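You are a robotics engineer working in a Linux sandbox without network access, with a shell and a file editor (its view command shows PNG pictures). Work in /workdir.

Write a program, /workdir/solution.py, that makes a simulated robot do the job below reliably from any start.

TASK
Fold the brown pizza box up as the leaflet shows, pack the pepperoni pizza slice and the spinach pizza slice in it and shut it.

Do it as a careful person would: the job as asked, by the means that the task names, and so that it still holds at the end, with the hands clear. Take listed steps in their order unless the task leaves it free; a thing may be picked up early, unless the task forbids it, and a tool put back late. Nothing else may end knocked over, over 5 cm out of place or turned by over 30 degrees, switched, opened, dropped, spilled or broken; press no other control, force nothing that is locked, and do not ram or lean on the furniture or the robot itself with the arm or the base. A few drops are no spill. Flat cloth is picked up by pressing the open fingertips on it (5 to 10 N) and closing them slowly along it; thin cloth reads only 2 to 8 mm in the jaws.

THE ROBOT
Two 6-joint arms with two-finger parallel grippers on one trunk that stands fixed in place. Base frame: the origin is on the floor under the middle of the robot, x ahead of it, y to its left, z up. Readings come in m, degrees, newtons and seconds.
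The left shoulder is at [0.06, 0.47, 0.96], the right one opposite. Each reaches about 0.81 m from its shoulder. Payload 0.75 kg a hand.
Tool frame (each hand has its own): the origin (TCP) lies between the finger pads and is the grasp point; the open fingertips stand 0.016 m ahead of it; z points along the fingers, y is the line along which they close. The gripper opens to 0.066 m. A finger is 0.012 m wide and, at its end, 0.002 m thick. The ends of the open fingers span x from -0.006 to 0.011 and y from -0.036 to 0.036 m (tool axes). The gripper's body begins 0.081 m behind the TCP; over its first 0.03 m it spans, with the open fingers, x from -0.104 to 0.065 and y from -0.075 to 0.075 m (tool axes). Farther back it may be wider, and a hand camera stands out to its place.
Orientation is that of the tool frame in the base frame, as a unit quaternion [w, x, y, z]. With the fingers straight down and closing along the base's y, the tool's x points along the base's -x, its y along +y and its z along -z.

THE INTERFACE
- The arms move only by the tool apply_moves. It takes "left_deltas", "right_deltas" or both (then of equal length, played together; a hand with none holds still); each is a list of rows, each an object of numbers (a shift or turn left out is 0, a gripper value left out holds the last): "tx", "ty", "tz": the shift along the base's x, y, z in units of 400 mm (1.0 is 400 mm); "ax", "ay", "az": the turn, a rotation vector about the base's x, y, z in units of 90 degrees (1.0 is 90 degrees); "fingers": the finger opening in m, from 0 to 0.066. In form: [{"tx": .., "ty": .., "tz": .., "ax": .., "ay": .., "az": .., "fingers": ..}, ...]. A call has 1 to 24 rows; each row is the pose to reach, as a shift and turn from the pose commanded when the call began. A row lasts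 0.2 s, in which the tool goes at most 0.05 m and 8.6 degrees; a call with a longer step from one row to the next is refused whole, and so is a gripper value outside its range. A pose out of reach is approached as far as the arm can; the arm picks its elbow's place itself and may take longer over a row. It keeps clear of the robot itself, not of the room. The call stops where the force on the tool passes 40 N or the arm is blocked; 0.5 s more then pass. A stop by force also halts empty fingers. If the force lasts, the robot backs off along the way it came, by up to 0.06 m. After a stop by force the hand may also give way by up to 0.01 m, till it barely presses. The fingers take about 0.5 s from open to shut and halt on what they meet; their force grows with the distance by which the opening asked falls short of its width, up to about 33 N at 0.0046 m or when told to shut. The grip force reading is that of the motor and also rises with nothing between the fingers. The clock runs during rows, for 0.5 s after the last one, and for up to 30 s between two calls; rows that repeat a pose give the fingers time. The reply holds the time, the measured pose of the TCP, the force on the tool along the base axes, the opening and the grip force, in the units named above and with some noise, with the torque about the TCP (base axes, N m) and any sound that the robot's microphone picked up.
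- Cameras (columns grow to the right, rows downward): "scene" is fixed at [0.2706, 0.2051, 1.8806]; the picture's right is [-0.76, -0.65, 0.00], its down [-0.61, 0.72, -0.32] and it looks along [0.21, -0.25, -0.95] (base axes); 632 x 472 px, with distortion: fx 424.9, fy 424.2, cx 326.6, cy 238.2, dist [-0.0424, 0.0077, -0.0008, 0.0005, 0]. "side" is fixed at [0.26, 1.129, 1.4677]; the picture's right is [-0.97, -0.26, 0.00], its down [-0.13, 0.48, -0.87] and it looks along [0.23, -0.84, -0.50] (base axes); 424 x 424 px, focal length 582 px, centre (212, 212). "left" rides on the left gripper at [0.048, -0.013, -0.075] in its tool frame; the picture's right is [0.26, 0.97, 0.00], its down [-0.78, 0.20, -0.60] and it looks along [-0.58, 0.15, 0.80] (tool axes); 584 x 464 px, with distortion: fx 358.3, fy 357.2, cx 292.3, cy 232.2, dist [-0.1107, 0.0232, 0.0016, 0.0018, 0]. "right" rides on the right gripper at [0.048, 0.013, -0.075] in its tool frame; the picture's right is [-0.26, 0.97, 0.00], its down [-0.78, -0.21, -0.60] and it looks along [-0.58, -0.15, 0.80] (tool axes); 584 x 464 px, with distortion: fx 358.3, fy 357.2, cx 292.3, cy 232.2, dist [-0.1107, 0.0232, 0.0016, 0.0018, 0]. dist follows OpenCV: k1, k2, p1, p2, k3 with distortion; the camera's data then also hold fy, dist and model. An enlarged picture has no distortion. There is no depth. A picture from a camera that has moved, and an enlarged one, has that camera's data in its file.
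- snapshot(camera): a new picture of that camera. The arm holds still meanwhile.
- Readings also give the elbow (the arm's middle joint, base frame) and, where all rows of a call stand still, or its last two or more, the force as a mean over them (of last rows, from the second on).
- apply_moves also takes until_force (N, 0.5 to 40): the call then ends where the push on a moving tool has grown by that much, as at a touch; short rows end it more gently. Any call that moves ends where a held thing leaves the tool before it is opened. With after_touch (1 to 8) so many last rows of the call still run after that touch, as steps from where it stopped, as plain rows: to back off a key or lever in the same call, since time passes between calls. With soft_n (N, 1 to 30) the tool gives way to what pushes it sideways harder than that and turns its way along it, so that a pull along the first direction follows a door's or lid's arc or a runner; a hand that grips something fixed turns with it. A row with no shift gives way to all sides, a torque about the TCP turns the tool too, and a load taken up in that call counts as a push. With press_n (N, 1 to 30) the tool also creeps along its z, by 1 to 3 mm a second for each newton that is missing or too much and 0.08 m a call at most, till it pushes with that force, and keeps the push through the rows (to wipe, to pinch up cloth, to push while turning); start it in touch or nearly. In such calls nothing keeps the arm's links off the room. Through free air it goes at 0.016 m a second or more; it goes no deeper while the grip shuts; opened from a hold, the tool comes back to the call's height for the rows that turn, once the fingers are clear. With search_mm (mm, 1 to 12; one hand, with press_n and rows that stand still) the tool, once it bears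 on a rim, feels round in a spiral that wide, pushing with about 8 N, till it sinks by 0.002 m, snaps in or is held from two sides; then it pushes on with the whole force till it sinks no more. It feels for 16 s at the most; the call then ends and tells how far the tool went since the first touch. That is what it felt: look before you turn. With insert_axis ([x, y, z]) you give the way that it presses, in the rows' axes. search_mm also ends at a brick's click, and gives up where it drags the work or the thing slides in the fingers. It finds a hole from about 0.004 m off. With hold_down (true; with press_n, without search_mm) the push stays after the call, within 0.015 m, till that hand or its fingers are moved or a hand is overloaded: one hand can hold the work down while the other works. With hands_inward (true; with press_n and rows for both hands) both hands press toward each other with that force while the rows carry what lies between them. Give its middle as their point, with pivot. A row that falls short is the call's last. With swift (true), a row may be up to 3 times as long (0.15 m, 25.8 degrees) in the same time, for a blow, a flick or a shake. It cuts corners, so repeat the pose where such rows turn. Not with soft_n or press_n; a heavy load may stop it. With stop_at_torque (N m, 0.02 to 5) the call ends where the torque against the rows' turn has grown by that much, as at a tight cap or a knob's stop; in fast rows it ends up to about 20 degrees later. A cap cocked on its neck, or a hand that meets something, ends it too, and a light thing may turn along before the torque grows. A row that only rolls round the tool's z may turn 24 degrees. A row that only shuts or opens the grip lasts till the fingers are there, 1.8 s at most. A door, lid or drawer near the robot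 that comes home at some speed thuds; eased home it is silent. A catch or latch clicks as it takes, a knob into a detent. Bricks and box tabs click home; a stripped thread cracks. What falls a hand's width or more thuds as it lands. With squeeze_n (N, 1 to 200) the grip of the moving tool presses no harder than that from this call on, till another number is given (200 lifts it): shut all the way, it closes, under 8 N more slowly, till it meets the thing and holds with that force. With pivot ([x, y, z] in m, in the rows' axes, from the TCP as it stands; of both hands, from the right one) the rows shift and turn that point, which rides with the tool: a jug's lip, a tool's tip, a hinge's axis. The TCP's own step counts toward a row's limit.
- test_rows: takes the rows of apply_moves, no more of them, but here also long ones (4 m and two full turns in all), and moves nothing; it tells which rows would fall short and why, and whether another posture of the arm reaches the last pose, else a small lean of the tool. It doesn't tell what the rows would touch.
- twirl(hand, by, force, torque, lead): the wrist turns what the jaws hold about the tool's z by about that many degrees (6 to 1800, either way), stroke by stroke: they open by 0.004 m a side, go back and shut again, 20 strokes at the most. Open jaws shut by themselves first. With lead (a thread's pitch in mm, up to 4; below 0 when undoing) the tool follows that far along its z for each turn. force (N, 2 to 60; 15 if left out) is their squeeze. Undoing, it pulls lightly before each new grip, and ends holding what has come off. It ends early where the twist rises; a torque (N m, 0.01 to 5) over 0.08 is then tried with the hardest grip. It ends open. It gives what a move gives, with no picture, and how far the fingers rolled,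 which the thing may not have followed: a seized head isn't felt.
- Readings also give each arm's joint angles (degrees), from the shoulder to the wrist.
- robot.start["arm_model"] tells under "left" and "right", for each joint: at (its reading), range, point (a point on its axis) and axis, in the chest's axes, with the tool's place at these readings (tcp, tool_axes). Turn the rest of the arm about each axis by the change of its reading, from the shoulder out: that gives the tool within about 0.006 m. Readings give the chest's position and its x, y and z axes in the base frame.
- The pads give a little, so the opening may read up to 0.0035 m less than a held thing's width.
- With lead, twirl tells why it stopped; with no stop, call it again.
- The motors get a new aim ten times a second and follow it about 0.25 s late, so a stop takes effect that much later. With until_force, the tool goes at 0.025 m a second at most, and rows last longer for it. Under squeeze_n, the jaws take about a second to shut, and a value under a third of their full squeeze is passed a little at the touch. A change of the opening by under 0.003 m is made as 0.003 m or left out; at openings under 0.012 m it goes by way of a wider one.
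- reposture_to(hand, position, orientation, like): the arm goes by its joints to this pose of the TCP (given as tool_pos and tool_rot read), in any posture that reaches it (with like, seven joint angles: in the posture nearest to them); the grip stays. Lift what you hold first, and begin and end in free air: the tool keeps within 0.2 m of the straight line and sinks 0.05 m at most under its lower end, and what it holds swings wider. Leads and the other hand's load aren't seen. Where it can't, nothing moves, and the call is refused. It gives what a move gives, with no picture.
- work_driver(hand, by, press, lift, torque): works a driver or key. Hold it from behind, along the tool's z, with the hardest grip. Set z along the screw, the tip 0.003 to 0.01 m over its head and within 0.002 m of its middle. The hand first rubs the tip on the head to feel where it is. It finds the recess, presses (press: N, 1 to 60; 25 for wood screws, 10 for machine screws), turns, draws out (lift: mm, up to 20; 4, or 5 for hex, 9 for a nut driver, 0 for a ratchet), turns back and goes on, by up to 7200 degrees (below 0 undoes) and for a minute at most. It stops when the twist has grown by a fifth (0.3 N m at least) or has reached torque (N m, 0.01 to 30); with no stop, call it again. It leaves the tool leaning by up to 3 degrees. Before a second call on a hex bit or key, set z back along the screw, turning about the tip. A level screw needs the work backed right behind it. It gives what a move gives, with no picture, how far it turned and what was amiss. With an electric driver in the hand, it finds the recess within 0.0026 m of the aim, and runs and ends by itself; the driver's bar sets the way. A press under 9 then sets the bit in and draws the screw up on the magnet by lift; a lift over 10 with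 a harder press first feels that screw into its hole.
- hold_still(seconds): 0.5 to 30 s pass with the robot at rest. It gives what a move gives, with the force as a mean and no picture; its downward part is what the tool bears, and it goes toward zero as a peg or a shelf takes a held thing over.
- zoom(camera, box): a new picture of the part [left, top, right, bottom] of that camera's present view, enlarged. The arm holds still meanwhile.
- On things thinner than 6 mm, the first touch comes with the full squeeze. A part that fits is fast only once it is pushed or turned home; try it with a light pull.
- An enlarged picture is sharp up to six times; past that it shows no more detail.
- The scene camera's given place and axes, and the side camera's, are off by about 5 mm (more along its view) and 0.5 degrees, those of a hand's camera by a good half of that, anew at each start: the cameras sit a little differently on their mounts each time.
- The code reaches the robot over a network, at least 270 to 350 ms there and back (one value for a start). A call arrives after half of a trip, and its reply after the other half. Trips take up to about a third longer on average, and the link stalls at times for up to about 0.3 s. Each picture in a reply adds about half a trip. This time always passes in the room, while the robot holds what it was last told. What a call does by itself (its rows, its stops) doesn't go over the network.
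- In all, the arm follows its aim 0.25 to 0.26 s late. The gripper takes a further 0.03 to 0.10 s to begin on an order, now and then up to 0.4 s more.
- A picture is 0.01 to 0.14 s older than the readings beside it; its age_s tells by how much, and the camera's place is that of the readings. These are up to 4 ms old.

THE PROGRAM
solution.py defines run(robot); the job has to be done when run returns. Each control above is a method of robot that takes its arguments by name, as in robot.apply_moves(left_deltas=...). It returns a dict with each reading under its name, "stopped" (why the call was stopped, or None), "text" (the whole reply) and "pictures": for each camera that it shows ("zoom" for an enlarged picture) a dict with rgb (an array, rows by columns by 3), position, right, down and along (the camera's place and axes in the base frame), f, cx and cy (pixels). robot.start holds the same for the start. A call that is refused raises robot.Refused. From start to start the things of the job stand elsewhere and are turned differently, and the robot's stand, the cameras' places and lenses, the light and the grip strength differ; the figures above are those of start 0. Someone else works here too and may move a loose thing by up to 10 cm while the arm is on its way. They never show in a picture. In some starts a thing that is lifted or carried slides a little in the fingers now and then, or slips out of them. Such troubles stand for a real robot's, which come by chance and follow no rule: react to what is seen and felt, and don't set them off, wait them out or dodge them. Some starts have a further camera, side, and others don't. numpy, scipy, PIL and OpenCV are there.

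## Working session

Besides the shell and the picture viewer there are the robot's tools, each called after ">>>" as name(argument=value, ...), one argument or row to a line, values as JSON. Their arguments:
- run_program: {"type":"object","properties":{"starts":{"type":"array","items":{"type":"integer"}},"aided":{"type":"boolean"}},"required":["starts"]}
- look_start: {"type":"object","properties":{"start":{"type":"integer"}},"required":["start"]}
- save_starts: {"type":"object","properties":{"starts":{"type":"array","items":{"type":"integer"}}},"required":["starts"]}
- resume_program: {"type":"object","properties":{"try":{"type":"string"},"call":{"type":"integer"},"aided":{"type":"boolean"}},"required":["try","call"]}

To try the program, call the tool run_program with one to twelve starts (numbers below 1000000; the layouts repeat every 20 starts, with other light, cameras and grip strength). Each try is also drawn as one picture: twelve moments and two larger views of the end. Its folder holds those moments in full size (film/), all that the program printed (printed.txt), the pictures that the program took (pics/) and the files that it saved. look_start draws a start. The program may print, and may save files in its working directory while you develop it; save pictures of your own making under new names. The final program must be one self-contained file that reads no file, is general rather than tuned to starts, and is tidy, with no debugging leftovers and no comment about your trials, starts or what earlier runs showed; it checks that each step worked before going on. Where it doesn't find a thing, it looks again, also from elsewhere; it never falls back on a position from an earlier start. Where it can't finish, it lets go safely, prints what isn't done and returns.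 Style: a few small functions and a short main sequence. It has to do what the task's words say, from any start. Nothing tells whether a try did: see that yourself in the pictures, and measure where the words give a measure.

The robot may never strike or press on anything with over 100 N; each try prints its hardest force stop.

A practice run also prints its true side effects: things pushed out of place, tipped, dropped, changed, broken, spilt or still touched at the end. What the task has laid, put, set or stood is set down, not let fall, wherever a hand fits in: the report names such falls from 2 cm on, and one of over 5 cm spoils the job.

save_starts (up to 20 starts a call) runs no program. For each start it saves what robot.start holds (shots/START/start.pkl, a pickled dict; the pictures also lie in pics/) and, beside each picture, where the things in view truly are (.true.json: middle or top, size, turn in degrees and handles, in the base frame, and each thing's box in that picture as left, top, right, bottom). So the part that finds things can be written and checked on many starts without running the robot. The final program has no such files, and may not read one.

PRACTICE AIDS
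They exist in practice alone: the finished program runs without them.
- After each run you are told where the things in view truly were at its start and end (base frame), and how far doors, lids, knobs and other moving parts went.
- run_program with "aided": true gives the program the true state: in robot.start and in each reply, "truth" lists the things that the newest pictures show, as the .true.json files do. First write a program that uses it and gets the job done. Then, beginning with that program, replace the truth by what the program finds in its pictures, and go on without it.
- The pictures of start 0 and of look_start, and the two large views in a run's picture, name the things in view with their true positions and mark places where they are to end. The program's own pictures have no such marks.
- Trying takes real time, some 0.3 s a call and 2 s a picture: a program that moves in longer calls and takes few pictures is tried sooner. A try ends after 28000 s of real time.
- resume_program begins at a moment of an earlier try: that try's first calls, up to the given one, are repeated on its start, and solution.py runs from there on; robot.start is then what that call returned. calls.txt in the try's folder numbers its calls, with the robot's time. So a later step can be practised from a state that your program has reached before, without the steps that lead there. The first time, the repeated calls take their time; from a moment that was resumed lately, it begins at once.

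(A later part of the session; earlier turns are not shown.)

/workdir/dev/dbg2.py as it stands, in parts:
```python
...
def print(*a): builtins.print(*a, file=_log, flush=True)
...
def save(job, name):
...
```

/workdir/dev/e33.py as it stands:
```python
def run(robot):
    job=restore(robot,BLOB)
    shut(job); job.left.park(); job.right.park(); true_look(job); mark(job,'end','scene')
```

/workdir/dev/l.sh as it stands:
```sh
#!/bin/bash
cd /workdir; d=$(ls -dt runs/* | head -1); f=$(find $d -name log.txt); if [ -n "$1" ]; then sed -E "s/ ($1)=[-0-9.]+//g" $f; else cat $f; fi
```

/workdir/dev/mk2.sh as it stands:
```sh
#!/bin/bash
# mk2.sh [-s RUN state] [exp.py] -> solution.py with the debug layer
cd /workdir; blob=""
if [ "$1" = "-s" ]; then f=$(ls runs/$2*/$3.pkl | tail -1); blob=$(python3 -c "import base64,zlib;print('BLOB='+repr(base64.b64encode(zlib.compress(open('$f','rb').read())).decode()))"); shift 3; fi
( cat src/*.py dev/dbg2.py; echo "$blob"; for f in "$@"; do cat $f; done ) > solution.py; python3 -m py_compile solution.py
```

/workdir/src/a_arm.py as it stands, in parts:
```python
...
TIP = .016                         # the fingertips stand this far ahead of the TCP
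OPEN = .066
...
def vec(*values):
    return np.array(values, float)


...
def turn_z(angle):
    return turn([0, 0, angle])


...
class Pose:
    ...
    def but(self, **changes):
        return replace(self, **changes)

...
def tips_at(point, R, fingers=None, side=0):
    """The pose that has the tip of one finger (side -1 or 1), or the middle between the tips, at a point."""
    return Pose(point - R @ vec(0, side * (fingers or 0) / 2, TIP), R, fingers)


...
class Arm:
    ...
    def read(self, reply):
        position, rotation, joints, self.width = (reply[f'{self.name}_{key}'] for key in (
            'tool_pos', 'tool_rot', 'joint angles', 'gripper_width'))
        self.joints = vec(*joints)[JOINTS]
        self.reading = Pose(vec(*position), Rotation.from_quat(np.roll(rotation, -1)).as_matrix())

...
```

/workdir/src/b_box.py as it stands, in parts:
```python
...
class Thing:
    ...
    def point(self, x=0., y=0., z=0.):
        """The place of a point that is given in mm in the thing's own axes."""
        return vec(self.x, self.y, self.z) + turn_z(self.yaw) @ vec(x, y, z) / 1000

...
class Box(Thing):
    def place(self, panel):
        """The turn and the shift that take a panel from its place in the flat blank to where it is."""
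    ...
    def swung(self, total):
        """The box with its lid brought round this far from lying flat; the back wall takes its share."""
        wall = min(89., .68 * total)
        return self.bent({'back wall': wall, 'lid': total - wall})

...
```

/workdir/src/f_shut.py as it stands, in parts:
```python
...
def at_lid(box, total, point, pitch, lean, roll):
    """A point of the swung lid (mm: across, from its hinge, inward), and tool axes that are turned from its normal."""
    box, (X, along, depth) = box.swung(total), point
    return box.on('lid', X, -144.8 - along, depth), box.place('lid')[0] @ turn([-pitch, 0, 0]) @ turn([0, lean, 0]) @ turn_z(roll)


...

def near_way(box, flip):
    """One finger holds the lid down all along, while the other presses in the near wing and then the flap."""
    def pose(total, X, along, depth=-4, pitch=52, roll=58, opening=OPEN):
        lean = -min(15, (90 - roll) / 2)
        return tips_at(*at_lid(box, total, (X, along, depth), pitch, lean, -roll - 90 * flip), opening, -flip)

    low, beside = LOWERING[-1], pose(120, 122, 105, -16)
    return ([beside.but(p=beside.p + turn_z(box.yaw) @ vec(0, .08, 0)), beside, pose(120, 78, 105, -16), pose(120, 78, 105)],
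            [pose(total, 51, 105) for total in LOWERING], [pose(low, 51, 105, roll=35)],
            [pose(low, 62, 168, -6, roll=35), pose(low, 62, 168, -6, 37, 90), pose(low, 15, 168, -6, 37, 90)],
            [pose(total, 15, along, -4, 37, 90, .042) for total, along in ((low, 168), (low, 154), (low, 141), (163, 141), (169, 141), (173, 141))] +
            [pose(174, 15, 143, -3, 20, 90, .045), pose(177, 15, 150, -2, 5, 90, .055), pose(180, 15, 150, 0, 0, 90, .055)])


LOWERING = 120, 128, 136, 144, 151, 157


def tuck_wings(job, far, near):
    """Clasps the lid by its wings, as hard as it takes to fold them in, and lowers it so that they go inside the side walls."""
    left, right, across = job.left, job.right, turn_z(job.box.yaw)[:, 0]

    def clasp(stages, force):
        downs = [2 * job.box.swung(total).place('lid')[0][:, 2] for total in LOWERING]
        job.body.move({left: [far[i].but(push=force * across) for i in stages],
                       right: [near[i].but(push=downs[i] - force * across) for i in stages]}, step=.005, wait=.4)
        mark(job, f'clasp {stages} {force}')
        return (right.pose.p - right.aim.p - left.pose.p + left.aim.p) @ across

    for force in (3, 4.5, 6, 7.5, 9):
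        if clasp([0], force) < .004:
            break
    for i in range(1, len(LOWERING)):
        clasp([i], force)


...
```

View /workdir/pics/m.png

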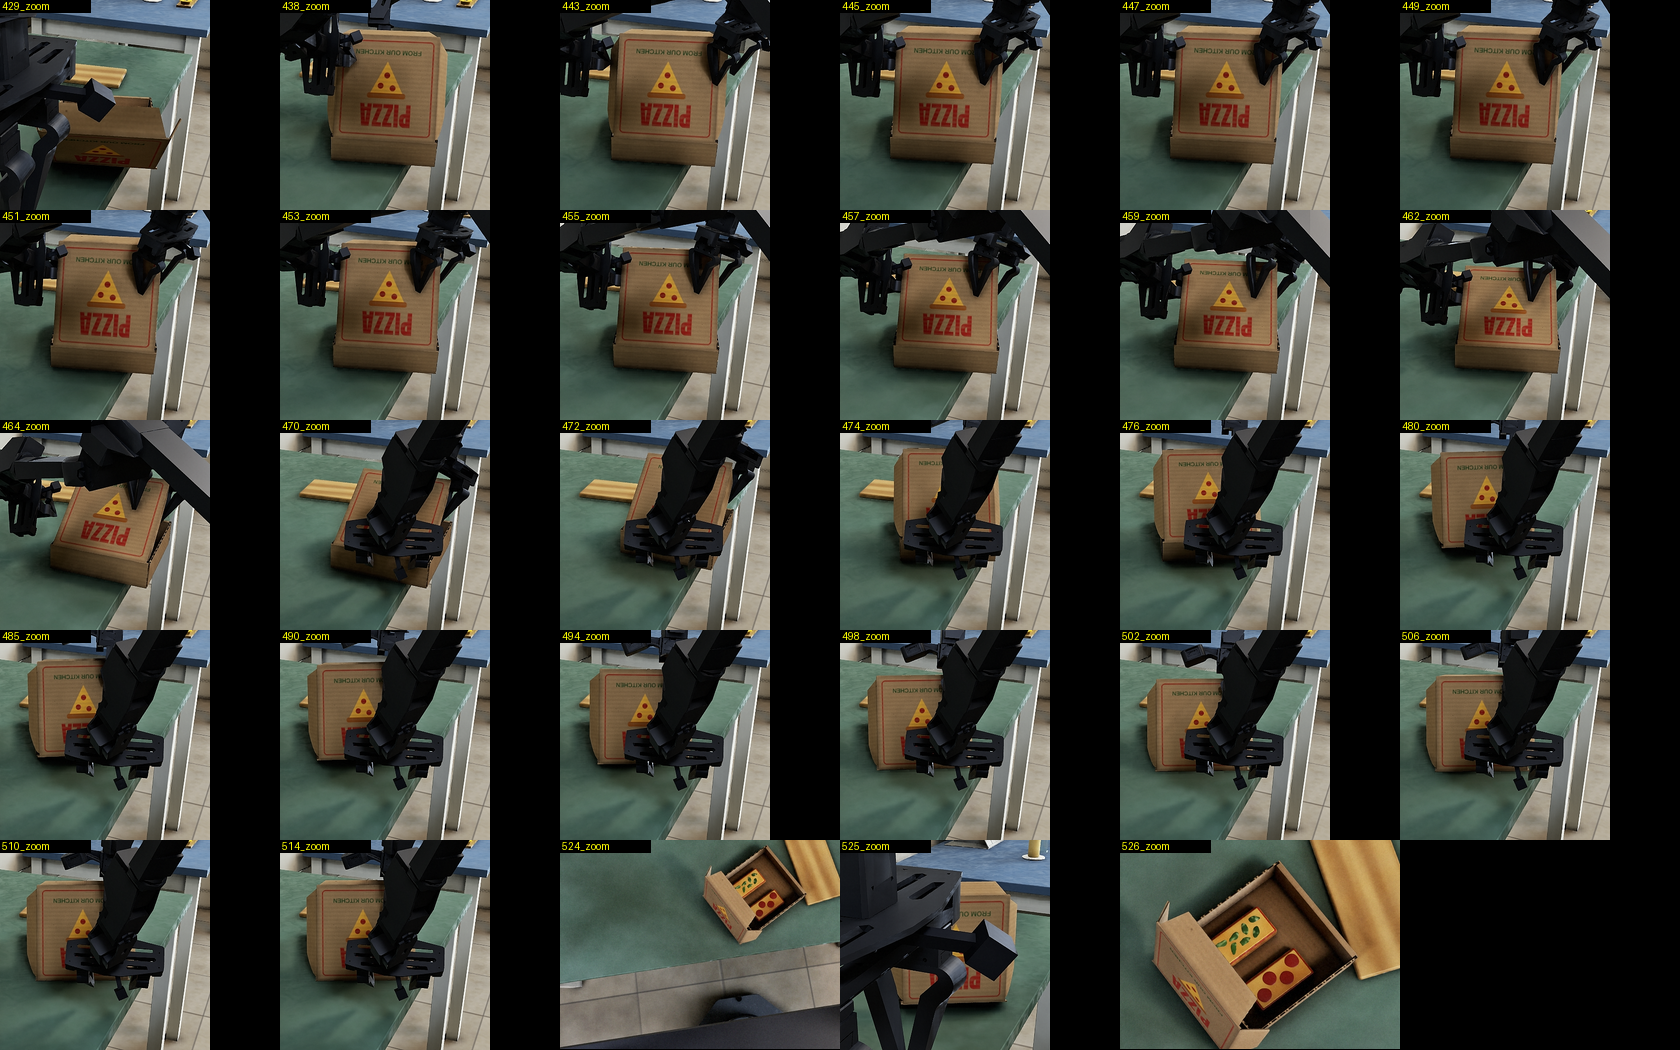

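```bash
cd /workdir; cat dev/mont.py; python3 - <<'E'
from PIL import Image
import glob
fs=[glob.glob(f'runs/060_start12/pics/{n}_zoom.png')[0] for n in (457,459,462,464)]
ims=[Image.open(f) for f in fs]; print(ims[0].size)
W=ims[0].size[0]
m=Image.new('RGB',(1600,800))
for i,im in enumerate(ims):
    c=im.crop((int(W*.45),int(W*.2),int(W*.95),int(W*.9))).resize((400,560),Image.LANCZOS).point(lambda v:255*(v/255)**.6)
    m.paste(c,(i*400,0))
m.crop((0,0,1600,560)).save('pics/m.png')
E
```

```text
#!/usr/bin/env python3
"""mont.py RUN [cols] [scale] pattern... -> pics/m.png"""
import sys,glob,os
from PIL import Image,ImageDraw
run=sorted(glob.glob(f'/workdir/runs/{sys.argv[1]}*'))[-1] if sys.argv[1]!='last' else sorted(glob.glob('/workdir/runs/*'),key=os.path.getmtime)[-1]
cols=int(sys.argv[2]); w=int(sys.argv[3])
fs=[]
for p in sys.argv[4:] or ['pics/*']:
    fs+=[f for f in sorted(glob.glob(f'{run}/{p}.png')) if '000_' not in f]
fs=sorted(set(fs))
h=w*3//4; rows=-(-len(fs)//cols)
W=Image.new('RGB',(w*cols,h*rows))
for i,f in enumerate(fs):
    m=Image.open(f).convert('RGB'); k=min(w/m.width,h/m.height); m=m.resize((int(m.width*k),int(m.height*k)),Image.LANCZOS)
    d=ImageDraw.Draw(m); d.rectangle([0,0,90,12],fill=0); d.text((2,0),os.path.basename(f)[:-4],fill=(255,255,0))
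    W.paste(m,(w*(i%cols),h*(i//cols)))
W.save('/workdir/pics/m.png'); print(run,len(fs))
(424, 424)
```

View /workdir/pics/m.png

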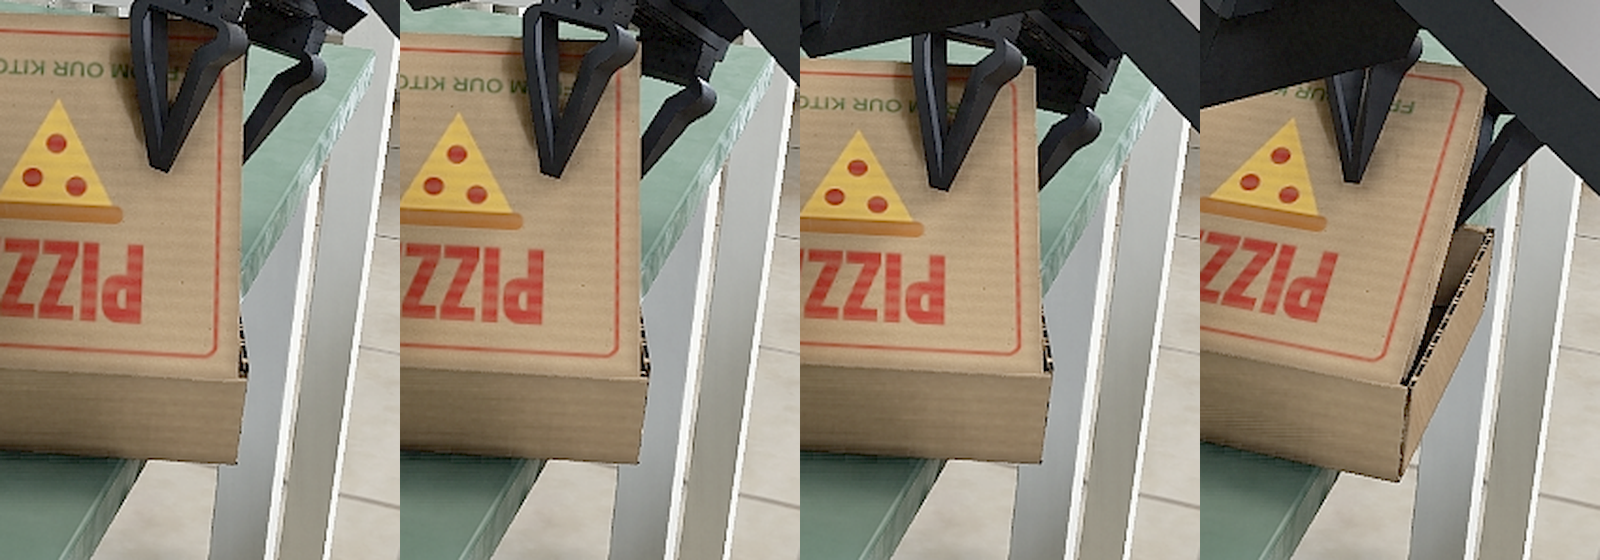

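```bash
cd /workdir; cat dev/mock2.py | head -70; cat dev/an19.py; cat > /tmp/g.py <<'E'
import glob
exec(''.join(open(f).read() for f in sorted(glob.glob('/workdir/src/*.py'))))
np.set_printoptions(precision=1,suppress=True)
box=Box(0,0,0,0)
for along,pitch,roll in ((105,52,58),(120,52,58),(130,52,58),(120,45,58),(120,40,50)):
  for total in (136,144,151):
    flip=1; lean=-min(15,(90-roll)/2)
    P=tips_at(*at_lid(box,total,(51,along,-4),pitch,lean,-roll-90*flip),OPEN,-flip)
    R,t=box.swung(total).place('lid')
    B=P.p+P.R@vec(0,flip*.033,TIP); 
    loc=lambda p:(R.T@(p-t)*1000)*[1,-1,1]-[0,144.8,0]
    print(along,pitch,roll,total,'B lid',loc(B),'B-30',loc(B-.03*P.R[:,2]),'B-58',loc(B-.058*P.R[:,2]),'B box',B*1000)
E
python3 /tmp/g.py
```

```text
#!/usr/bin/env python3
"""kinematic dry run of solution.py"""
import os,sys,pickle,builtins,json,time,numpy as np
os.chdir('/tmp'); G={'__name__':'sol'}; import types; M=types.ModuleType('sol'); sys.modules['sol']=M; G=M.__dict__
exec(compile(open('/workdir/solution.py').read(),'/workdir/solution.py','exec'),G)
G['print']=builtins.print; G['MOCK']=True
for n in ('mark','true_look','save'): G[n]=lambda *a,**k: {}
Body,Hand,Arm,Pose=G['Body'],G['Hand'],G['Arm'],G['Pose']
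from scipy.spatial.transform import Rotation
SPH=np.array([(0,y,-.096,.025) for y in(-.06,-.02,.02,.06)]+[(-.045,0,-.096,.03),(-.08,0,-.096,.03),(.048,0,-.085,.03),(0,0,-.14,.04),(0,0,-.2,.04),(0,0,-.05,.03),(0,0,-.01,.015)])
last={}; seen=set(); N=[0,0]
def call(s,name,sent,**k):
    N[0]+=1
    for h in s.hands:
        h.sent=sent.get(h,h.sent)
        if name=='reposture_to' and k['hand']==h.name:
            h.joints=np.delete(k['like'],2); h.reading=Pose(*h.chain(h.joints)[:2]); last[h.name]=h.reading.p+SPH[:,:3]@h.reading.R.T
        if h.name+'_deltas' in k:
            N[1]+=len(k[h.name+'_deltas']); h.joints=h.q; h.reading=Pose(*h.chain(h.q)[:2]); h.width=max(h.aim.fingers,.002) if h.aim.fingers or not 3<k.get('squeeze_n',0)<6 else .05
    s.heard+='heard: click, click'
Body.call=call
cmd=Arm.command
def command(s,pose):
    last[s.name]=pose.p+SPH[:,:3]@pose.R.T
    if len(last)==2:
        d=(np.linalg.norm(last['left'][:,None]-last['right'],axis=2)-SPH[:,3]-SPH[:,3,None]).min()
        if d<.03 and (k:=('h',round(d*100))) not in seen: seen.add(k); print('NEAR HAND',s.name,pose.p,round(d*1000))
    return cmd(s,pose)
Arm.command=command
post=Arm.posture; begin=Hand.begin; S=[]
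def posture(s,*a): r=post(s,*a); S.append(round(float(r[0]),1)); return r
def beg(s,ways):
    S.clear()
    try: return begin(s,ways)
    finally:
        if max(S)<1 or 'v' in sys.argv: print('posture',sys._getframe(1).f_code.co_name,sys._getframe(2).f_code.co_name,s.name,S,s.q.round())
Arm.posture=posture; Hand.begin=beg
n=int(os.environ.get('S',12))
class R: Refused=KeyError; start=pickle.load(open(f'/workdir/shots/{n}/start.pkl','rb'))|{'truth':json.load(open(f'/workdir/shots/{n}/pics/000_scene.true.json'))['things']}
if os.path.exists('/workdir/dev/mockeyes.py'): exec(open('/workdir/dev/mockeyes.py').read())
t0=time.time(); G['run'](R); print('mock ok',N,round(time.time()-t0),'s')
# posture scores of the closing steps over the box's place
import sys,types,pickle,builtins,numpy as np,os
os.chdir('/tmp'); M=types.ModuleType('sol'); sys.modules['sol']=M; G=M.__dict__
for f in sorted(os.listdir('/workdir/src')):
    if f.endswith('.py'): exec(compile(open('/workdir/src/'+f).read(),f,'exec'),G)
globals().update({k:v for k,v in G.items() if not k.startswith('__')})
G['mark']=lambda *a,**k: None
class R: Refused=KeyError; start=pickle.load(open('/workdir/shots/12/start.pkl','rb'))
S=[]
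def begin(s,ways):
    ps=[s.posture(sum(way,[s.aloft(way[0][0])]),s.body.obstacles) for way in ways]
    (sc,q),way=max(zip(ps,ways),key=lambda o:o[0][0]); S.append(f'{s.name[0]}{sc:.1f}')
    if q is not None: s.q=q
    return way
def move(s,paths,**k):
    for h,p in paths.items(): h.aim=p[-1]
Hand.begin=begin; Body.move=move; Body.follow=lambda s,p,f: move(s,p); Hand.pinch=lambda s,q: 0
def scores(f,box,**air):
    job=types.SimpleNamespace(body=Body(R),box=box,edge=.35); job.left,job.right=job.body.hands; S.clear()
    for n,v in air.items(): getattr(job,n).free_air=v
    f(job); return ' '.join(S)
105 52 58 136 B lid [ 84.8 132.3  45.7] B-30 [ 92.5 155.2  27.8] B-58 [ 99.8 176.5  11.2] B box [ 84.8  29.4 108.7]
105 52 58 144 B lid [ 84.8 132.3  45.7] B-30 [ 92.5 155.2  27.8] B-58 [ 99.8 176.5  11.2] B box [84.8 36.4 90.4]
105 52 58 151 B lid [ 84.8 132.3  45.7] B-30 [ 92.5 155.2  27.8] B-58 [ 99.8 176.5  11.2] B box [84.8 40.3 73.8]
120 52 58 136 B lid [ 84.8 147.3  45.7] B-30 [ 92.5 170.2  27.8] B-58 [ 99.8 191.5  11.2] B box [ 84.8  40.2 119.1]
120 52 58 144 B lid [ 84.8 147.3  45.7] B-30 [ 92.5 170.2  27.8] B-58 [ 99.8 191.5  11.2] B box [84.8 48.5 99.2]
120 52 58 151 B lid [ 84.8 147.3  45.7] B-30 [ 92.5 170.2  27.8] B-58 [ 99.8 191.5  11.2] B box [84.8 53.5 81.1]
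130 52 58 136 B lid [ 84.8 157.3  45.7] B-30 [ 92.5 180.2  27.8] B-58 [ 99.8 201.5  11.2] B box [ 84.8  47.4 126. ]
130 52 58 144 B lid [ 84.8 157.3  45.7] B-30 [ 92.5 180.2  27.8] B-58 [ 99.8 201.5  11.2] B box [ 84.8  56.6 105.1]
130 52 58 151 B lid [ 84.8 157.3  45.7] B-30 [ 92.5 180.2  27.8] B-58 [ 99.8 201.5  11.2] B box [84.8 62.2 85.9]
120 45 58 136 B lid [ 84.8 153.2  42. ] B-30 [ 92.5 173.7  21.5] B-58 [ 99.8 192.8   2.4] B box [ 84.8  41.8 125.8]
120 45 58 144 B lid [ 84.8 153.2  42. ] B-30 [ 92.5 173.7  21.5] B-58 [ 99.8 192.8   2.4] B box [ 84.8  51.1 105.7]
120 45 58 151 B lid [ 84.8 153.2  42. ] B-30 [ 92.5 173.7  21.5] B-58 [ 99.8 192.8   2.4] B box [84.8 56.8 87.1]
120 40 50 136 B lid [ 92.  151.7  36.9] B-30 [ 99.7 170.3  14.7] B-58 [107.  187.7  -6. ] B box [ 92.   37.2 128.4]
120 40 50 144 B lid [ 92.  151.7  36.9] B-30 [ 99.7 170.3  14.7] B-58 [107.  187.7  -6. ] B box [ 92.   46.9 108.9]
120 40 50 151 B lid [ 92.  151.7  36.9] B-30 [ 99.7 170.3  14.7] B-58 [107.  187.7  -6. ] B box [92.  53.  90.8]
```

```bash
cd /workdir; python3 - <<'E'
import re
s=open('src/f_shut.py').read()
a=s.index('def near_way'); b=s.index('def tuck_wings')
s=s[:a]+'''def near_way(box, flip):
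    """One finger holds the lid down all along, while the other presses in the near wing and then the flap."""
    def pose(total, X, along, depth=-4, pitch=52, roll=34, opening=OPEN):
        lean = -min(15, (90 - roll) / 2)
        return tips_at(*at_lid(box, total, (X, along, depth), pitch, lean, -roll - 90 * flip), opening, -flip)

    low, beside = LOWERING[-1], pose(120, 110, 105, -16)
    return ([beside.but(p=beside.p + turn_z(box.yaw) @ vec(0, .08, 0)), beside, pose(120, 62, 105, -16), pose(120, 62, 105)],
            [pose(total, 37, 105) for total in LOWERING], [pose(low, 58, 105)],
            [pose(low, 62, 168, -6), pose(157, 62, 168, -6), pose(157, 62, 168, -6, 37, 90), pose(157, 15, 168, -6, 37, 90)],
            [pose(total, 15, along, -4, 37, 90, .042) for total, along in ((157, 168), (157, 154), (157, 141), (163, 141), (169, 141), (173, 141))] +
            [pose(174, 15, 143, -3, 20, 90, .045), pose(177, 15, 150, -2, 5, 90, .055), pose(180, 15, 150, 0, 0, 90, .055)])


LOWERING = 120, 128, 136, 143, 149


'''+s[b:]
open('src/f_shut.py','w').write(s)
E
sed -i 's/for along,pitch,roll in .*/for along,pitch,roll in ((105,52,34),):/; s/(51,along/(37,along/' /tmp/g.py; python3 /tmp/g.py; dev/mk2.sh -s 059 s14 dev/e33.py; python3 dev/mock2.py v
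```

```text
105 52 34 136 B lid [ 89.9 116.6  33.8] B-30 [ 97.6 139.4  16. ] B-58 [104.9 160.7  -0.7] B box [ 89.9   9.8 106.2]
105 52 34 144 B lid [ 89.9 116.6  33.8] B-30 [ 97.6 139.4  16. ] B-58 [104.9 160.7  -0.7] B box [89.9 16.6 90.8]
105 52 34 151 B lid [ 89.9 116.6  33.8] B-30 [ 97.6 139.4  16. ] B-58 [104.9 160.7  -0.7] B box [89.9 20.8 76.5]
posture press hold_ridge right [1.8] [35. 38. 63. 33. 71. 99.]
posture shut run left [1.7, 1.6] [-14.  -1. 135.  82.  78. -42.]
posture shut run right [-inf, 1.3] [ 67.  24.  83. -15.  70. 111.]
posture shut run left [1.2, 1.2] [ 35.  -3. 114.  37.  42. -59.]
posture park run left [1.8] [-38. -16. 112.   1.  84. -36.]
posture park run right [1.9] [-39. -16. 112.   2.  82. -39.]
mock ok [42, 282] 3 s
```

```bash
cd /workdir; sed -i 's/pitch=52, roll=34/pitch=52, roll=30/; s/pose(total, 37, 105)/pose(total, 35, 105)/; s/pose(low, 58, 105)/pose(low, 56, 105)/; s/pose(120, 62, 105, -16), pose(120, 62, 105)/pose(120, 60, 105, -16), pose(120, 60, 105)/' src/f_shut.py; dev/mk2.sh -s 059 s14 dev/e33.py; python3 dev/mock2.py
```

```text
mock ok [42, 283] 2 s
```

>>> resume_program(
  try="059_start12",
  call=368,
  aided=true,
)

```text
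start 12: the program ran to its end; ended at 763 s after 67 calls; force stops 0; side effects: none; picture: runs/061_start12/film.png
truly, at the start (base frame, m): brown pizza box middle [0.466, 0.235, 0.741], turned -179.0 degrees; pepperoni pizza slice middle [0.537, -0.281, 0.763], turned -80.0 degrees; brown pizza box inside top [0.466, 0.233, 0.743], turned -179.0 degrees; spinach pizza slice middle [0.672, -0.264, 0.763], turned -87.0 degrees; brown pizza box right back ear middle [0.354, 0.111, 0.741], turned to 0.0 degrees (shut 90.0, open 0.0); brown pizza box right side middle [0.35, 0.232, 0.741], turned to 0.0 degrees (shut 90.0, open 0.0); brown pizza box back wall middle [0.469, 0.114, 0.741], turned to -0.0 degrees (shut 90.0, open 0.0); brown pizza box right lid wing middle [0.366, -0.008, 0.741], turned to 0.0 degrees (shut 90.0, open 0.0); brown pizza box lid middle [0.472, -0.002, 0.741], turned to 0.0 degrees (shut 90.0, open 0.0); brown pizza box right front ear middle [0.347, 0.354, 0.741], turned to -0.0 degrees (shut 90.0, open 0.0); brown pizza box left back ear middle [0.584, 0.117, 0.741], turned to 0.0 degrees (shut 90.0, open 0.0); brown pizza box front wall middle [0.463, 0.355, 0.741], turned to -0.0 degrees (shut 90.0, open 0.0); brown pizza box left side middle [0.582, 0.237, 0.741], turned to 0.0 degrees (shut 90.0, open 0.0); brown pizza box wall top middle [0.462, 0.383, 0.741], turned to -0.0 degrees (shut 90.0, open 0.0); brown pizza box left lid wing middle [0.578, -0.002, 0.741], turned to 0.0 degrees (shut 90.0, open 0.0); brown pizza box lid flap middle [0.475, -0.113, 0.741], turned to 0.0 degrees (shut 90.0, open 0.0)
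truly, at the end (base frame, m): brown pizza box middle [0.441, -0.086, 0.741], turned -44.0 degrees; pepperoni pizza slice middle [0.416, -0.05, 0.754], turned -43.0 degrees; brown pizza box inside top [0.442, -0.085, 0.743], turned -44.0 degrees; spinach pizza slice middle [0.478, -0.103, 0.754], turned -44.0 degrees
truly, parts that move: brown pizza box right back ear turns from 90 (shut) to 0 (open) degrees: 0 at the start, 0 to 92.5 on the way, 92.3 at the end; brown pizza box right side turns from 90 (shut) to 0 (open) degrees: 0 at the start, 0 to 89 on the way, 89 at the end; brown pizza box back wall turns from 90 (shut) to 0 (open) degrees: -0 at the start, -0 to 84.2 on the way, 32.9 at the end; brown pizza box right lid wing turns from 90 (shut) to 0 (open) degrees: 0 at the start, 0 to 64.1 on the way, 64 at the end; brown pizza box lid turns from 90 (shut) to 0 (open) degrees: 0 at the start, 0 to 33.5 on the way, 18.4 at the end; brown pizza box right front ear turns from 90 (shut) to 0 (open) degrees: -0 at the start, -0 to -0 on the way, -0 at the end; brown pizza box left back ear turns from 90 (shut) to 0 (open) degrees: 0 at the start, 0 to 89.1 on the way, 87.6 at the end; brown pizza box front wall turns from 90 (shut) to 0 (open) degrees: -0 at the start, -0 to 89.7 on the way, 89.4 at the end
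```

```bash
cd /workdir; dev/l.sh; python3 dev/mont.py last 7 240 'pics/*zoom'
```

```text
[8] swung: bw=84 f=67 fw=90 iw=93 lbe=89 ls=89 lw=64 l=33 rbe=93 rs=89 rw=64 wt=86 ([0.418, 0.025], -163, 0) l[1 2 0]F[-12   5   2]w0 r[-1  1  0]F[ 1 -2 21]w60
[13] beside: bw=76 l=30 ([0.425, 0.002], -202, 0) l[1 1 1]F[-13   8   3]w0 r[0 1 0]F[ 7 17 -1]w66
[15] clasp [0] 3: bw=74 ([0.432, -0.029], -220, 0) l[-8 -7  2]F[17 -6 -4]w0 r[14 -8 -1]F[ -8 -17  -2]w66
[17] clasp [1] 3:  ([0.432, -0.043], -223, 0) l[-9 -6 -1]F[-12   9   3]w0 r[13 -8 -1]F[ 8 16 -2]w66
[19] clasp [2] 3: bw=75 ([0.432, -0.057], -225, 0) l[-8 -7 -1]F[-14   9   4]w0 r[11 -6  0]F[ 6 11 -3]w66
[21] clasp [3] 3: bw=74 f=76 ([0.435, -0.073], -225, 0) l[-10  -6  -1]F[-11   8   4]w0 r[ 9 -4  3]F[ 6 12 -2]w66
[23] clasp [4] 3: f=90 ([0.441, -0.086], -224, 0) l[-9 -6 -1]F[-15  10   3]w0 r[ 8 -2  3]F[ 6 10 -2]w66
[25] unclasped: bw=58 f=67 l=25 ([0.441, -0.086], -224, 0) l[ 0  2 -2]F[-15   9   2]w0 r[1 0 2]F[ 7 10 -4]w66
[31] braced: bw=33 l=18 ([0.441, -0.086], -224, 0) l[0 1 1]F[-5  6  3]w60 r[0 0 4]F[ 4  5 -3]w66
[33] round:  ([0.441, -0.086], -224, 0) l[1 0 1]F[-5  4  3]w60 r[0 0 2]F[ 7  8 -4]w66
[35] round:  ([0.441, -0.086], -224, 0) l[1 0 1]F[-3  4  2]w60 r[0 0 1]F[0 0 4]w66
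[37] round:  ([0.441, -0.086], -224, 0) l[ 2 -1  1]F[-3  2  2]w60 r[1 0 1]F[-8 -7  0]w66
[39] round:  ([0.441, -0.086], -224, 0) l[ 2 -1  1]F[-3  3  4]w60 r[0 0 0]F[-9 -8  0]w66
[41] [0. 0. 0.] [0. 0. 0.]:  ([0.441, -0.086], -224, 0) l[ 2 -1  1]F[-3  2  2]w60 r[ 1 -2  0]F[-8 -8  1]w42
[43] [0. 0. 0.] [0. 0. 0.]:  ([0.441, -0.086], -224, 0) l[ 2 -1  1]F[-3  2  2]w60 r[1 0 1]F[-10  -9   0]w42
[45] [0. 0. 0.] [0. 0. 0.]:  ([0.441, -0.086], -224, 0) l[ 2 -1  1]F[-2  2  2]w60 r[ 0 -1  0]F[-10 -10   0]w42
[47] [0. 0. 0.] [0. 0. 0.]:  ([0.441, -0.086], -224, 0) l[ 2 -1  1]F[-2  2  2]w60 r[0 0 0]F[12 12 -4]w42
[49] [0. 0. 0.] [0. 0. 0.]:  ([0.441, -0.086], -224, 0) l[ 2 -1  1]F[-1  2  2]w60 r[0 0 1]F[3 2 3]w42
[51] [0. 0. 0.] [0. 0. 0.]:  ([0.441, -0.086], -224, 0) l[ 2 -1  1]F[-2  2  1]w60 r[ 0  0 -1]F[1 0 4]w42
[53] [0. 0. 0.] [0. 0. 0.]:  ([0.441, -0.086], -224, 0) l[ 2 -1  1]F[-1  3  2]w60 r[1 1 1]F[-10  -9   2]w45
[55] [0. 0. 0.] [0. 0. 0.]:  ([0.441, -0.086], -224, 0) l[ 2 -1  1]F[-2  2  1]w60 r[0 0 0]F[-9 -9  1]w55
[57] [0. 0. 0.] [0. 0. 0.]:  ([0.441, -0.086], -224, 0) l[ 2 -1  1]F[-1  2  1]w60 r[ 0  0 -1]F[-10 -11   2]w55
[66] end:  ([0.441, -0.086], -224, 0) 
/workdir/runs/061_start12 26
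```

```bash
cd /workdir; python3 dev/mont.py last 4 400 'pics/4[234]*zoom' 'film/0[1-4]*'; ls runs/061*/film; grep -n . runs/061*/calls.txt | sed -n '369,385p' | cut -c1-200
```

```text
/workdir/runs/061_start12 9
00_659s.png
01_659s.png
02_696s.png
03_696s.png
04_696s.png
05_696s.png
06_733s.png
07_733s.png
08_733s.png
09_733s.png
10_763s.png
11_763s.png
369:369 663.0 s reposture_to
370:370 664.6 s apply_moves
371:371 666.7 s apply_moves
372:372 668.1 s apply_moves
373:373 670.7 s reposture_to
374:374 676.4 s apply_moves
375:375 678.0 s apply_moves
376:376 678.3 s zoom
377:377 681.1 s apply_moves
378:378 683.6 s reposture_to
379:379 687.3 s apply_moves
380:380 690.2 s apply_moves
381:381 690.5 s zoom
382:382 693.0 s apply_moves
383:383 693.3 s zoom
384:384 695.8 s apply_moves
385:385 696.1 s zoom
```

View /workdir/pics/m.png

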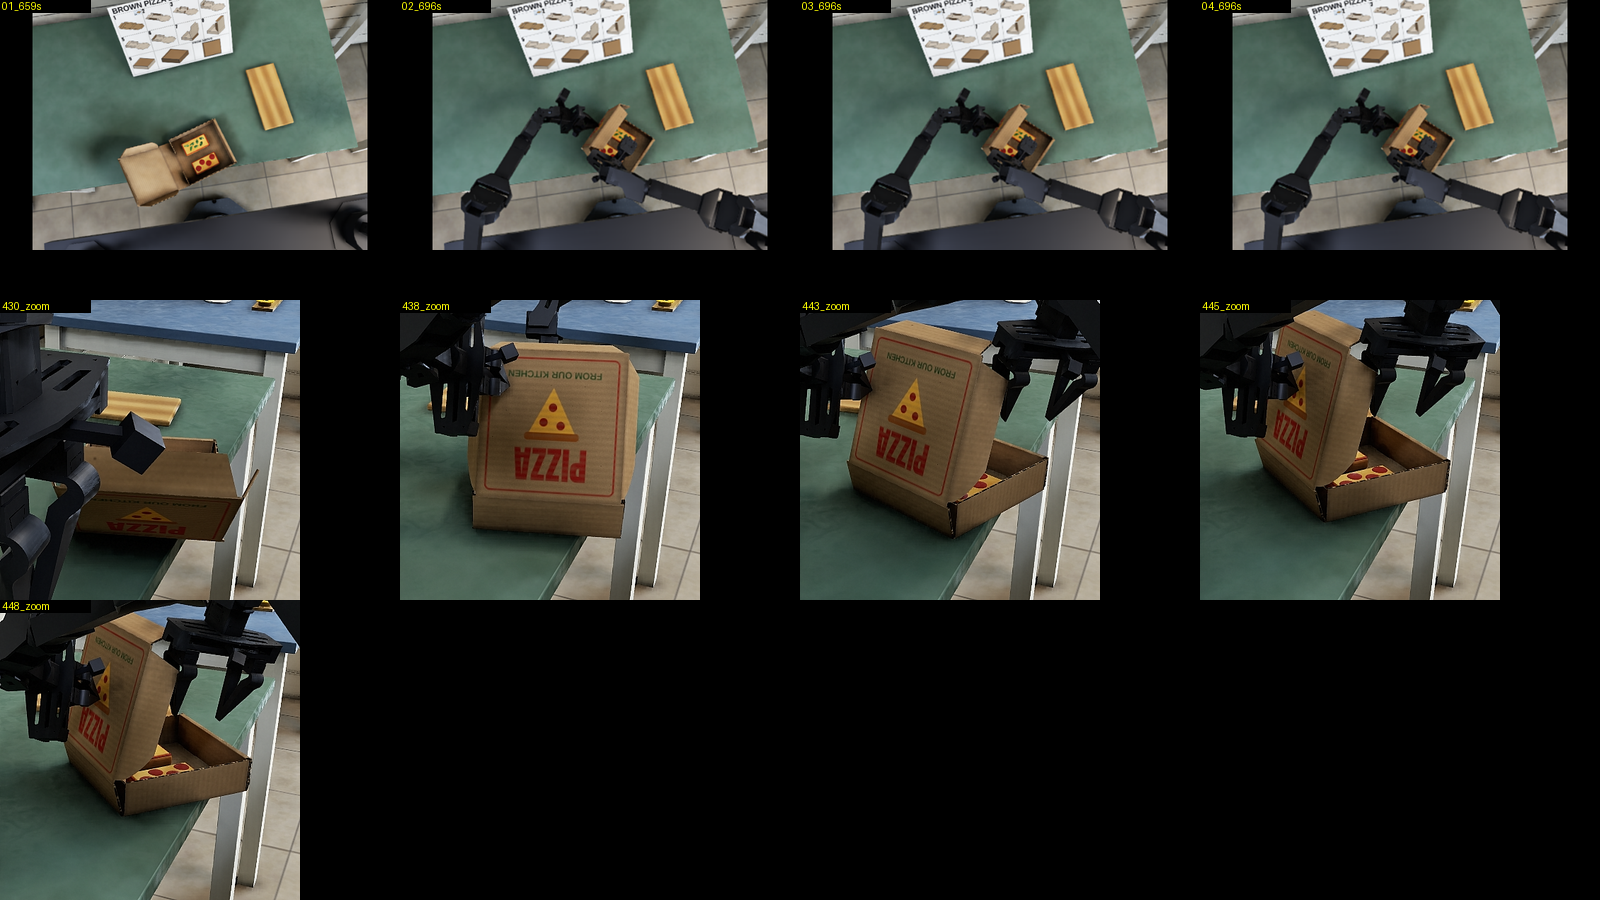

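```bash
cd /workdir; sed -i 's/pose(120, 110, 105, -16)/pose(120, 124, 105, -16)/' src/f_shut.py; dev/mk2.sh -s 059 s14 dev/e33.py; python3 dev/mock2.py v
```

```text
posture press hold_ridge right [1.8] [35. 38. 63. 33. 71. 99.]
posture shut run left [1.7, 1.6] [-14.  -1. 135.  82.  78. -42.]
posture shut run right [-inf, 1.2] [ 69.  23.  85. -15.  69. 117.]
posture shut run left [1.2, 1.2] [ 35.  -3. 114.  37.  42. -59.]
posture park run left [1.8] [-38. -16. 112.   1.  84. -36.]
posture park run right [1.9] [-39. -16. 112.   2.  82. -39.]
mock ok [42, 284] 3 s
```

>>> resume_program(
  try="059_start12",
  call=368,
  aided=true,
)

```text
start 12: the program ran to its end; ended at 779 s after 80 calls; force stops 0; side effects: none; picture: runs/062_start12/film.png
truly, at the start (base frame, m): brown pizza box middle [0.466, 0.235, 0.741], turned -179.0 degrees; pepperoni pizza slice middle [0.537, -0.281, 0.763], turned -80.0 degrees; brown pizza box inside top [0.466, 0.233, 0.743], turned -179.0 degrees; spinach pizza slice middle [0.672, -0.264, 0.763], turned -87.0 degrees; brown pizza box right back ear middle [0.354, 0.111, 0.741], turned to 0.0 degrees (shut 90.0, open 0.0); brown pizza box right side middle [0.35, 0.232, 0.741], turned to 0.0 degrees (shut 90.0, open 0.0); brown pizza box back wall middle [0.469, 0.114, 0.741], turned to -0.0 degrees (shut 90.0, open 0.0); brown pizza box right lid wing middle [0.366, -0.008, 0.741], turned to 0.0 degrees (shut 90.0, open 0.0); brown pizza box lid middle [0.472, -0.002, 0.741], turned to 0.0 degrees (shut 90.0, open 0.0); brown pizza box right front ear middle [0.347, 0.354, 0.741], turned to -0.0 degrees (shut 90.0, open 0.0); brown pizza box left back ear middle [0.584, 0.117, 0.741], turned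 to 0.0 degrees (shut 90.0, open 0.0); brown pizza box front wall middle [0.463, 0.355, 0.741], turned to -0.0 degrees (shut 90.0, open 0.0); brown pizza box left side middle [0.582, 0.237, 0.741], turned to 0.0 degrees (shut 90.0, open 0.0); brown pizza box wall top middle [0.462, 0.383, 0.741], turned to -0.0 degrees (shut 90.0, open 0.0); brown pizza box left lid wing middle [0.578, -0.002, 0.741], turned to 0.0 degrees (shut 90.0, open 0.0); brown pizza box lid flap middle [0.475, -0.113, 0.741], turned to 0.0 degrees (shut 90.0, open 0.0)
truly, at the end (base frame, m): brown pizza box middle [0.422, 0.023, 0.741], turned 17.0 degrees; brown pizza box inside top [0.421, 0.025, 0.743], turned 17.0 degrees
truly, parts that move: brown pizza box right back ear turns from 90 (shut) to 0 (open) degrees: 0 at the start, 0 to 92.5 on the way, 92.2 at the end; brown pizza box right side turns from 90 (shut) to 0 (open) degrees: 0 at the start, 0 to 89.2 on the way, 89.2 at the end; brown pizza box back wall turns from 90 (shut) to 0 (open) degrees: -0 at the start, -0 to 90.5 on the way, 90.5 at the end; brown pizza box right lid wing turns from 90 (shut) to 0 (open) degrees: 0 at the start, 0 to 103 on the way, 87.7 at the end; brown pizza box lid turns from 90 (shut) to 0 (open) degrees: 0 at the start, 0 to 90 on the way, 90 at the end; brown pizza box right front ear turns from 90 (shut) to 0 (open) degrees: -0 at the start, -0 to 89.6 on the way, 89.6 at the end; brown pizza box left back ear turns from 90 (shut) to 0 (open) degrees: 0 at the start, 0 to 90.1 on the way, 90 at the end; brown pizza box front wall turns from 90 (shut) to 0 (open) degrees: -0 at the start, -0 to 89.4 on the way, 89.4 at the end
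```

```bash
cd /workdir; dev/l.sh; python3 dev/mont.py last 7 240 'pics/*zoom'
```

```text
[8] swung: bw=83 f=67 fw=89 iw=93 lbe=89 ls=89 lw=64 l=34 rbe=93 rs=89 rw=64 wt=86 ([0.418, 0.025], -163, 0) l[1 2 0]F[-12   5   2]w0 r[-1  0  0]F[ 1 -2 21]w60
[13] beside:  ([0.418, 0.025], -163, 0) l[ 0 -1  1]F[-14   6   2]w0 r[-1  1  1]F[ 6 16 -1]w66
[15] clasp [0] 3: lw=86 rw=99 ([0.419, 0.021], -160, 0) l[-3 -2  1]F[19 -8 -6]w0 r[-3  1  0]F[-11 -14   1]w66
[17] clasp [1] 3: bw=88 lw=89 l=36 rw=101 ([0.42, 0.02], -158, 0) l[-2 -3  0]F[-11   8   2]w0 r[0 0 0]F[ 6 17  0]w66
[19] clasp [2] 3: l=43 ([0.419, 0.02], -158, 0) l[-3 -2  1]F[-11   8   3]w0 r[1 1 2]F[ 4 13  0]w66
[21] clasp [3] 3: l=50 rfe=90 rw=103 ([0.418, 0.022], -157, 0) l[-3  0  1]F[-10   8   4]w0 r[1 1 3]F[ 4 12  0]w66
[23] clasp [4] 3: lw=91 l=57 ([0.418, 0.023], -157, 0) l[-2  0 -1]F[-13   9   2]w0 r[2 0 3]F[ 5 11 -2]w66
[25] unclasped: bw=91 lw=87 l=54 rw=87 ([0.413, 0.021], -156, 0) l[ 0  0 -1]F[-10   5   3]w0 r[2 0 3]F[ 7 10 -4]w66
[31] braced:  ([0.413, 0.02], -156, 0) l[0 1 0]F[-6  6  4]w60 r[1 0 4]F[ 3  3 -4]w66
[33] round:  ([0.412, 0.017], -155, 0) l[1 1 0]F[-5  4  3]w60 r[-1  1  3]F[ 5  8 -3]w66
[35] round: l=62 ([0.413, 0.017], -155, 0) l[1 0 0]F[-4  4  3]w60 r[-1  3  3]F[1 1 5]w66
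[37] round:  ([0.413, 0.017], -155, 0) l[ 2 -1  0]F[-4  2  2]w60 r[0 1 1]F[-7 -7  1]w66
[39] round:  ([0.415, 0.017], -154, 0) l[ 2 -1  0]F[-3  3  2]w60 r[0 1 1]F[-9 -8  0]w66
[42] [-1.8  2.   1.6] [-0.5  0.2 -0.2]: f=72 l=65 ([0.416, 0.017], -154, 0) l[ 2 -1  0]F[ 2 -1  2]w60 r[ 3 -1  0]F[3 1 2]w42
[46] [-4.9  5.2  4.5] [-0.7  2.3 -1.2]: f=99 ([0.417, 0.02], -156, 0) l[1 0 0]F[ 2 -1  2]w60 r[ 2 -1  0]F[ -7 -10   3]w42
[49] [-5.8  5.9  5.6] [-1.3  2.3 -1.4]: f=111 ([0.422, 0.025], -161, 0) l[ 1  1 -1]F[3 0 0]w60 r[ 3 -1  1]F[ 2 -3  4]w44
[53] [-5.7  5.5  6.2] [-0.1  2.7 -3.2]: f=119 l=71 ([0.42, 0.025], -162, 0) l[ 0  1 -1]F[ 0  1 -1]w60 r[-2  2  2]F[9 6 0]w41
[55] [-5.7  5.5  6.2] [-0.1  2.7 -3.2]: l=77 ([0.42, 0.026], -162, 0) l[ 0  1 -1]F[-1  2  0]w60 r[-1  1  1]F[2 0 6]w41
[59] [-5.1  5.2  6.9] [-1.2  0.5  0. ]: f=117 l=83 ([0.42, 0.026], -163, 0) l[-2  1 -1]F[-3  2 -2]w60 r[-2  0 -3]F[-4 -3  2]w41
[62] [-4.6  4.7  7. ] [-1.   0.2 -0.5]: f=95 ([0.421, 0.026], -163, 0) l[-1  0 -1]F[-5  4  0]w60 r[-1  2  2]F[-8 -9  2]w46
[66] [-4.7  5.1  7.2] [ 0.4 -1.7 -1. ]: f=93 l=86 ([0.422, 0.023], -163, 0) l[ 0 -1  0]F[0 1 0]w60 r[1 0 0]F[2 3 3]w55
[70] [-4.9  5.7  6.6] [ 0.1 -0.4 -2. ]: f=90 l=90 ([0.422, 0.023], -163, 0) l[ 1 -2  1]F[ 3 -3 -1]w60 r[ 3 -2  0]F[-6 -7  4]w55
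[79] end:  ([0.422, 0.023], -163, 0) 
/workdir/runs/062_start12 26
```

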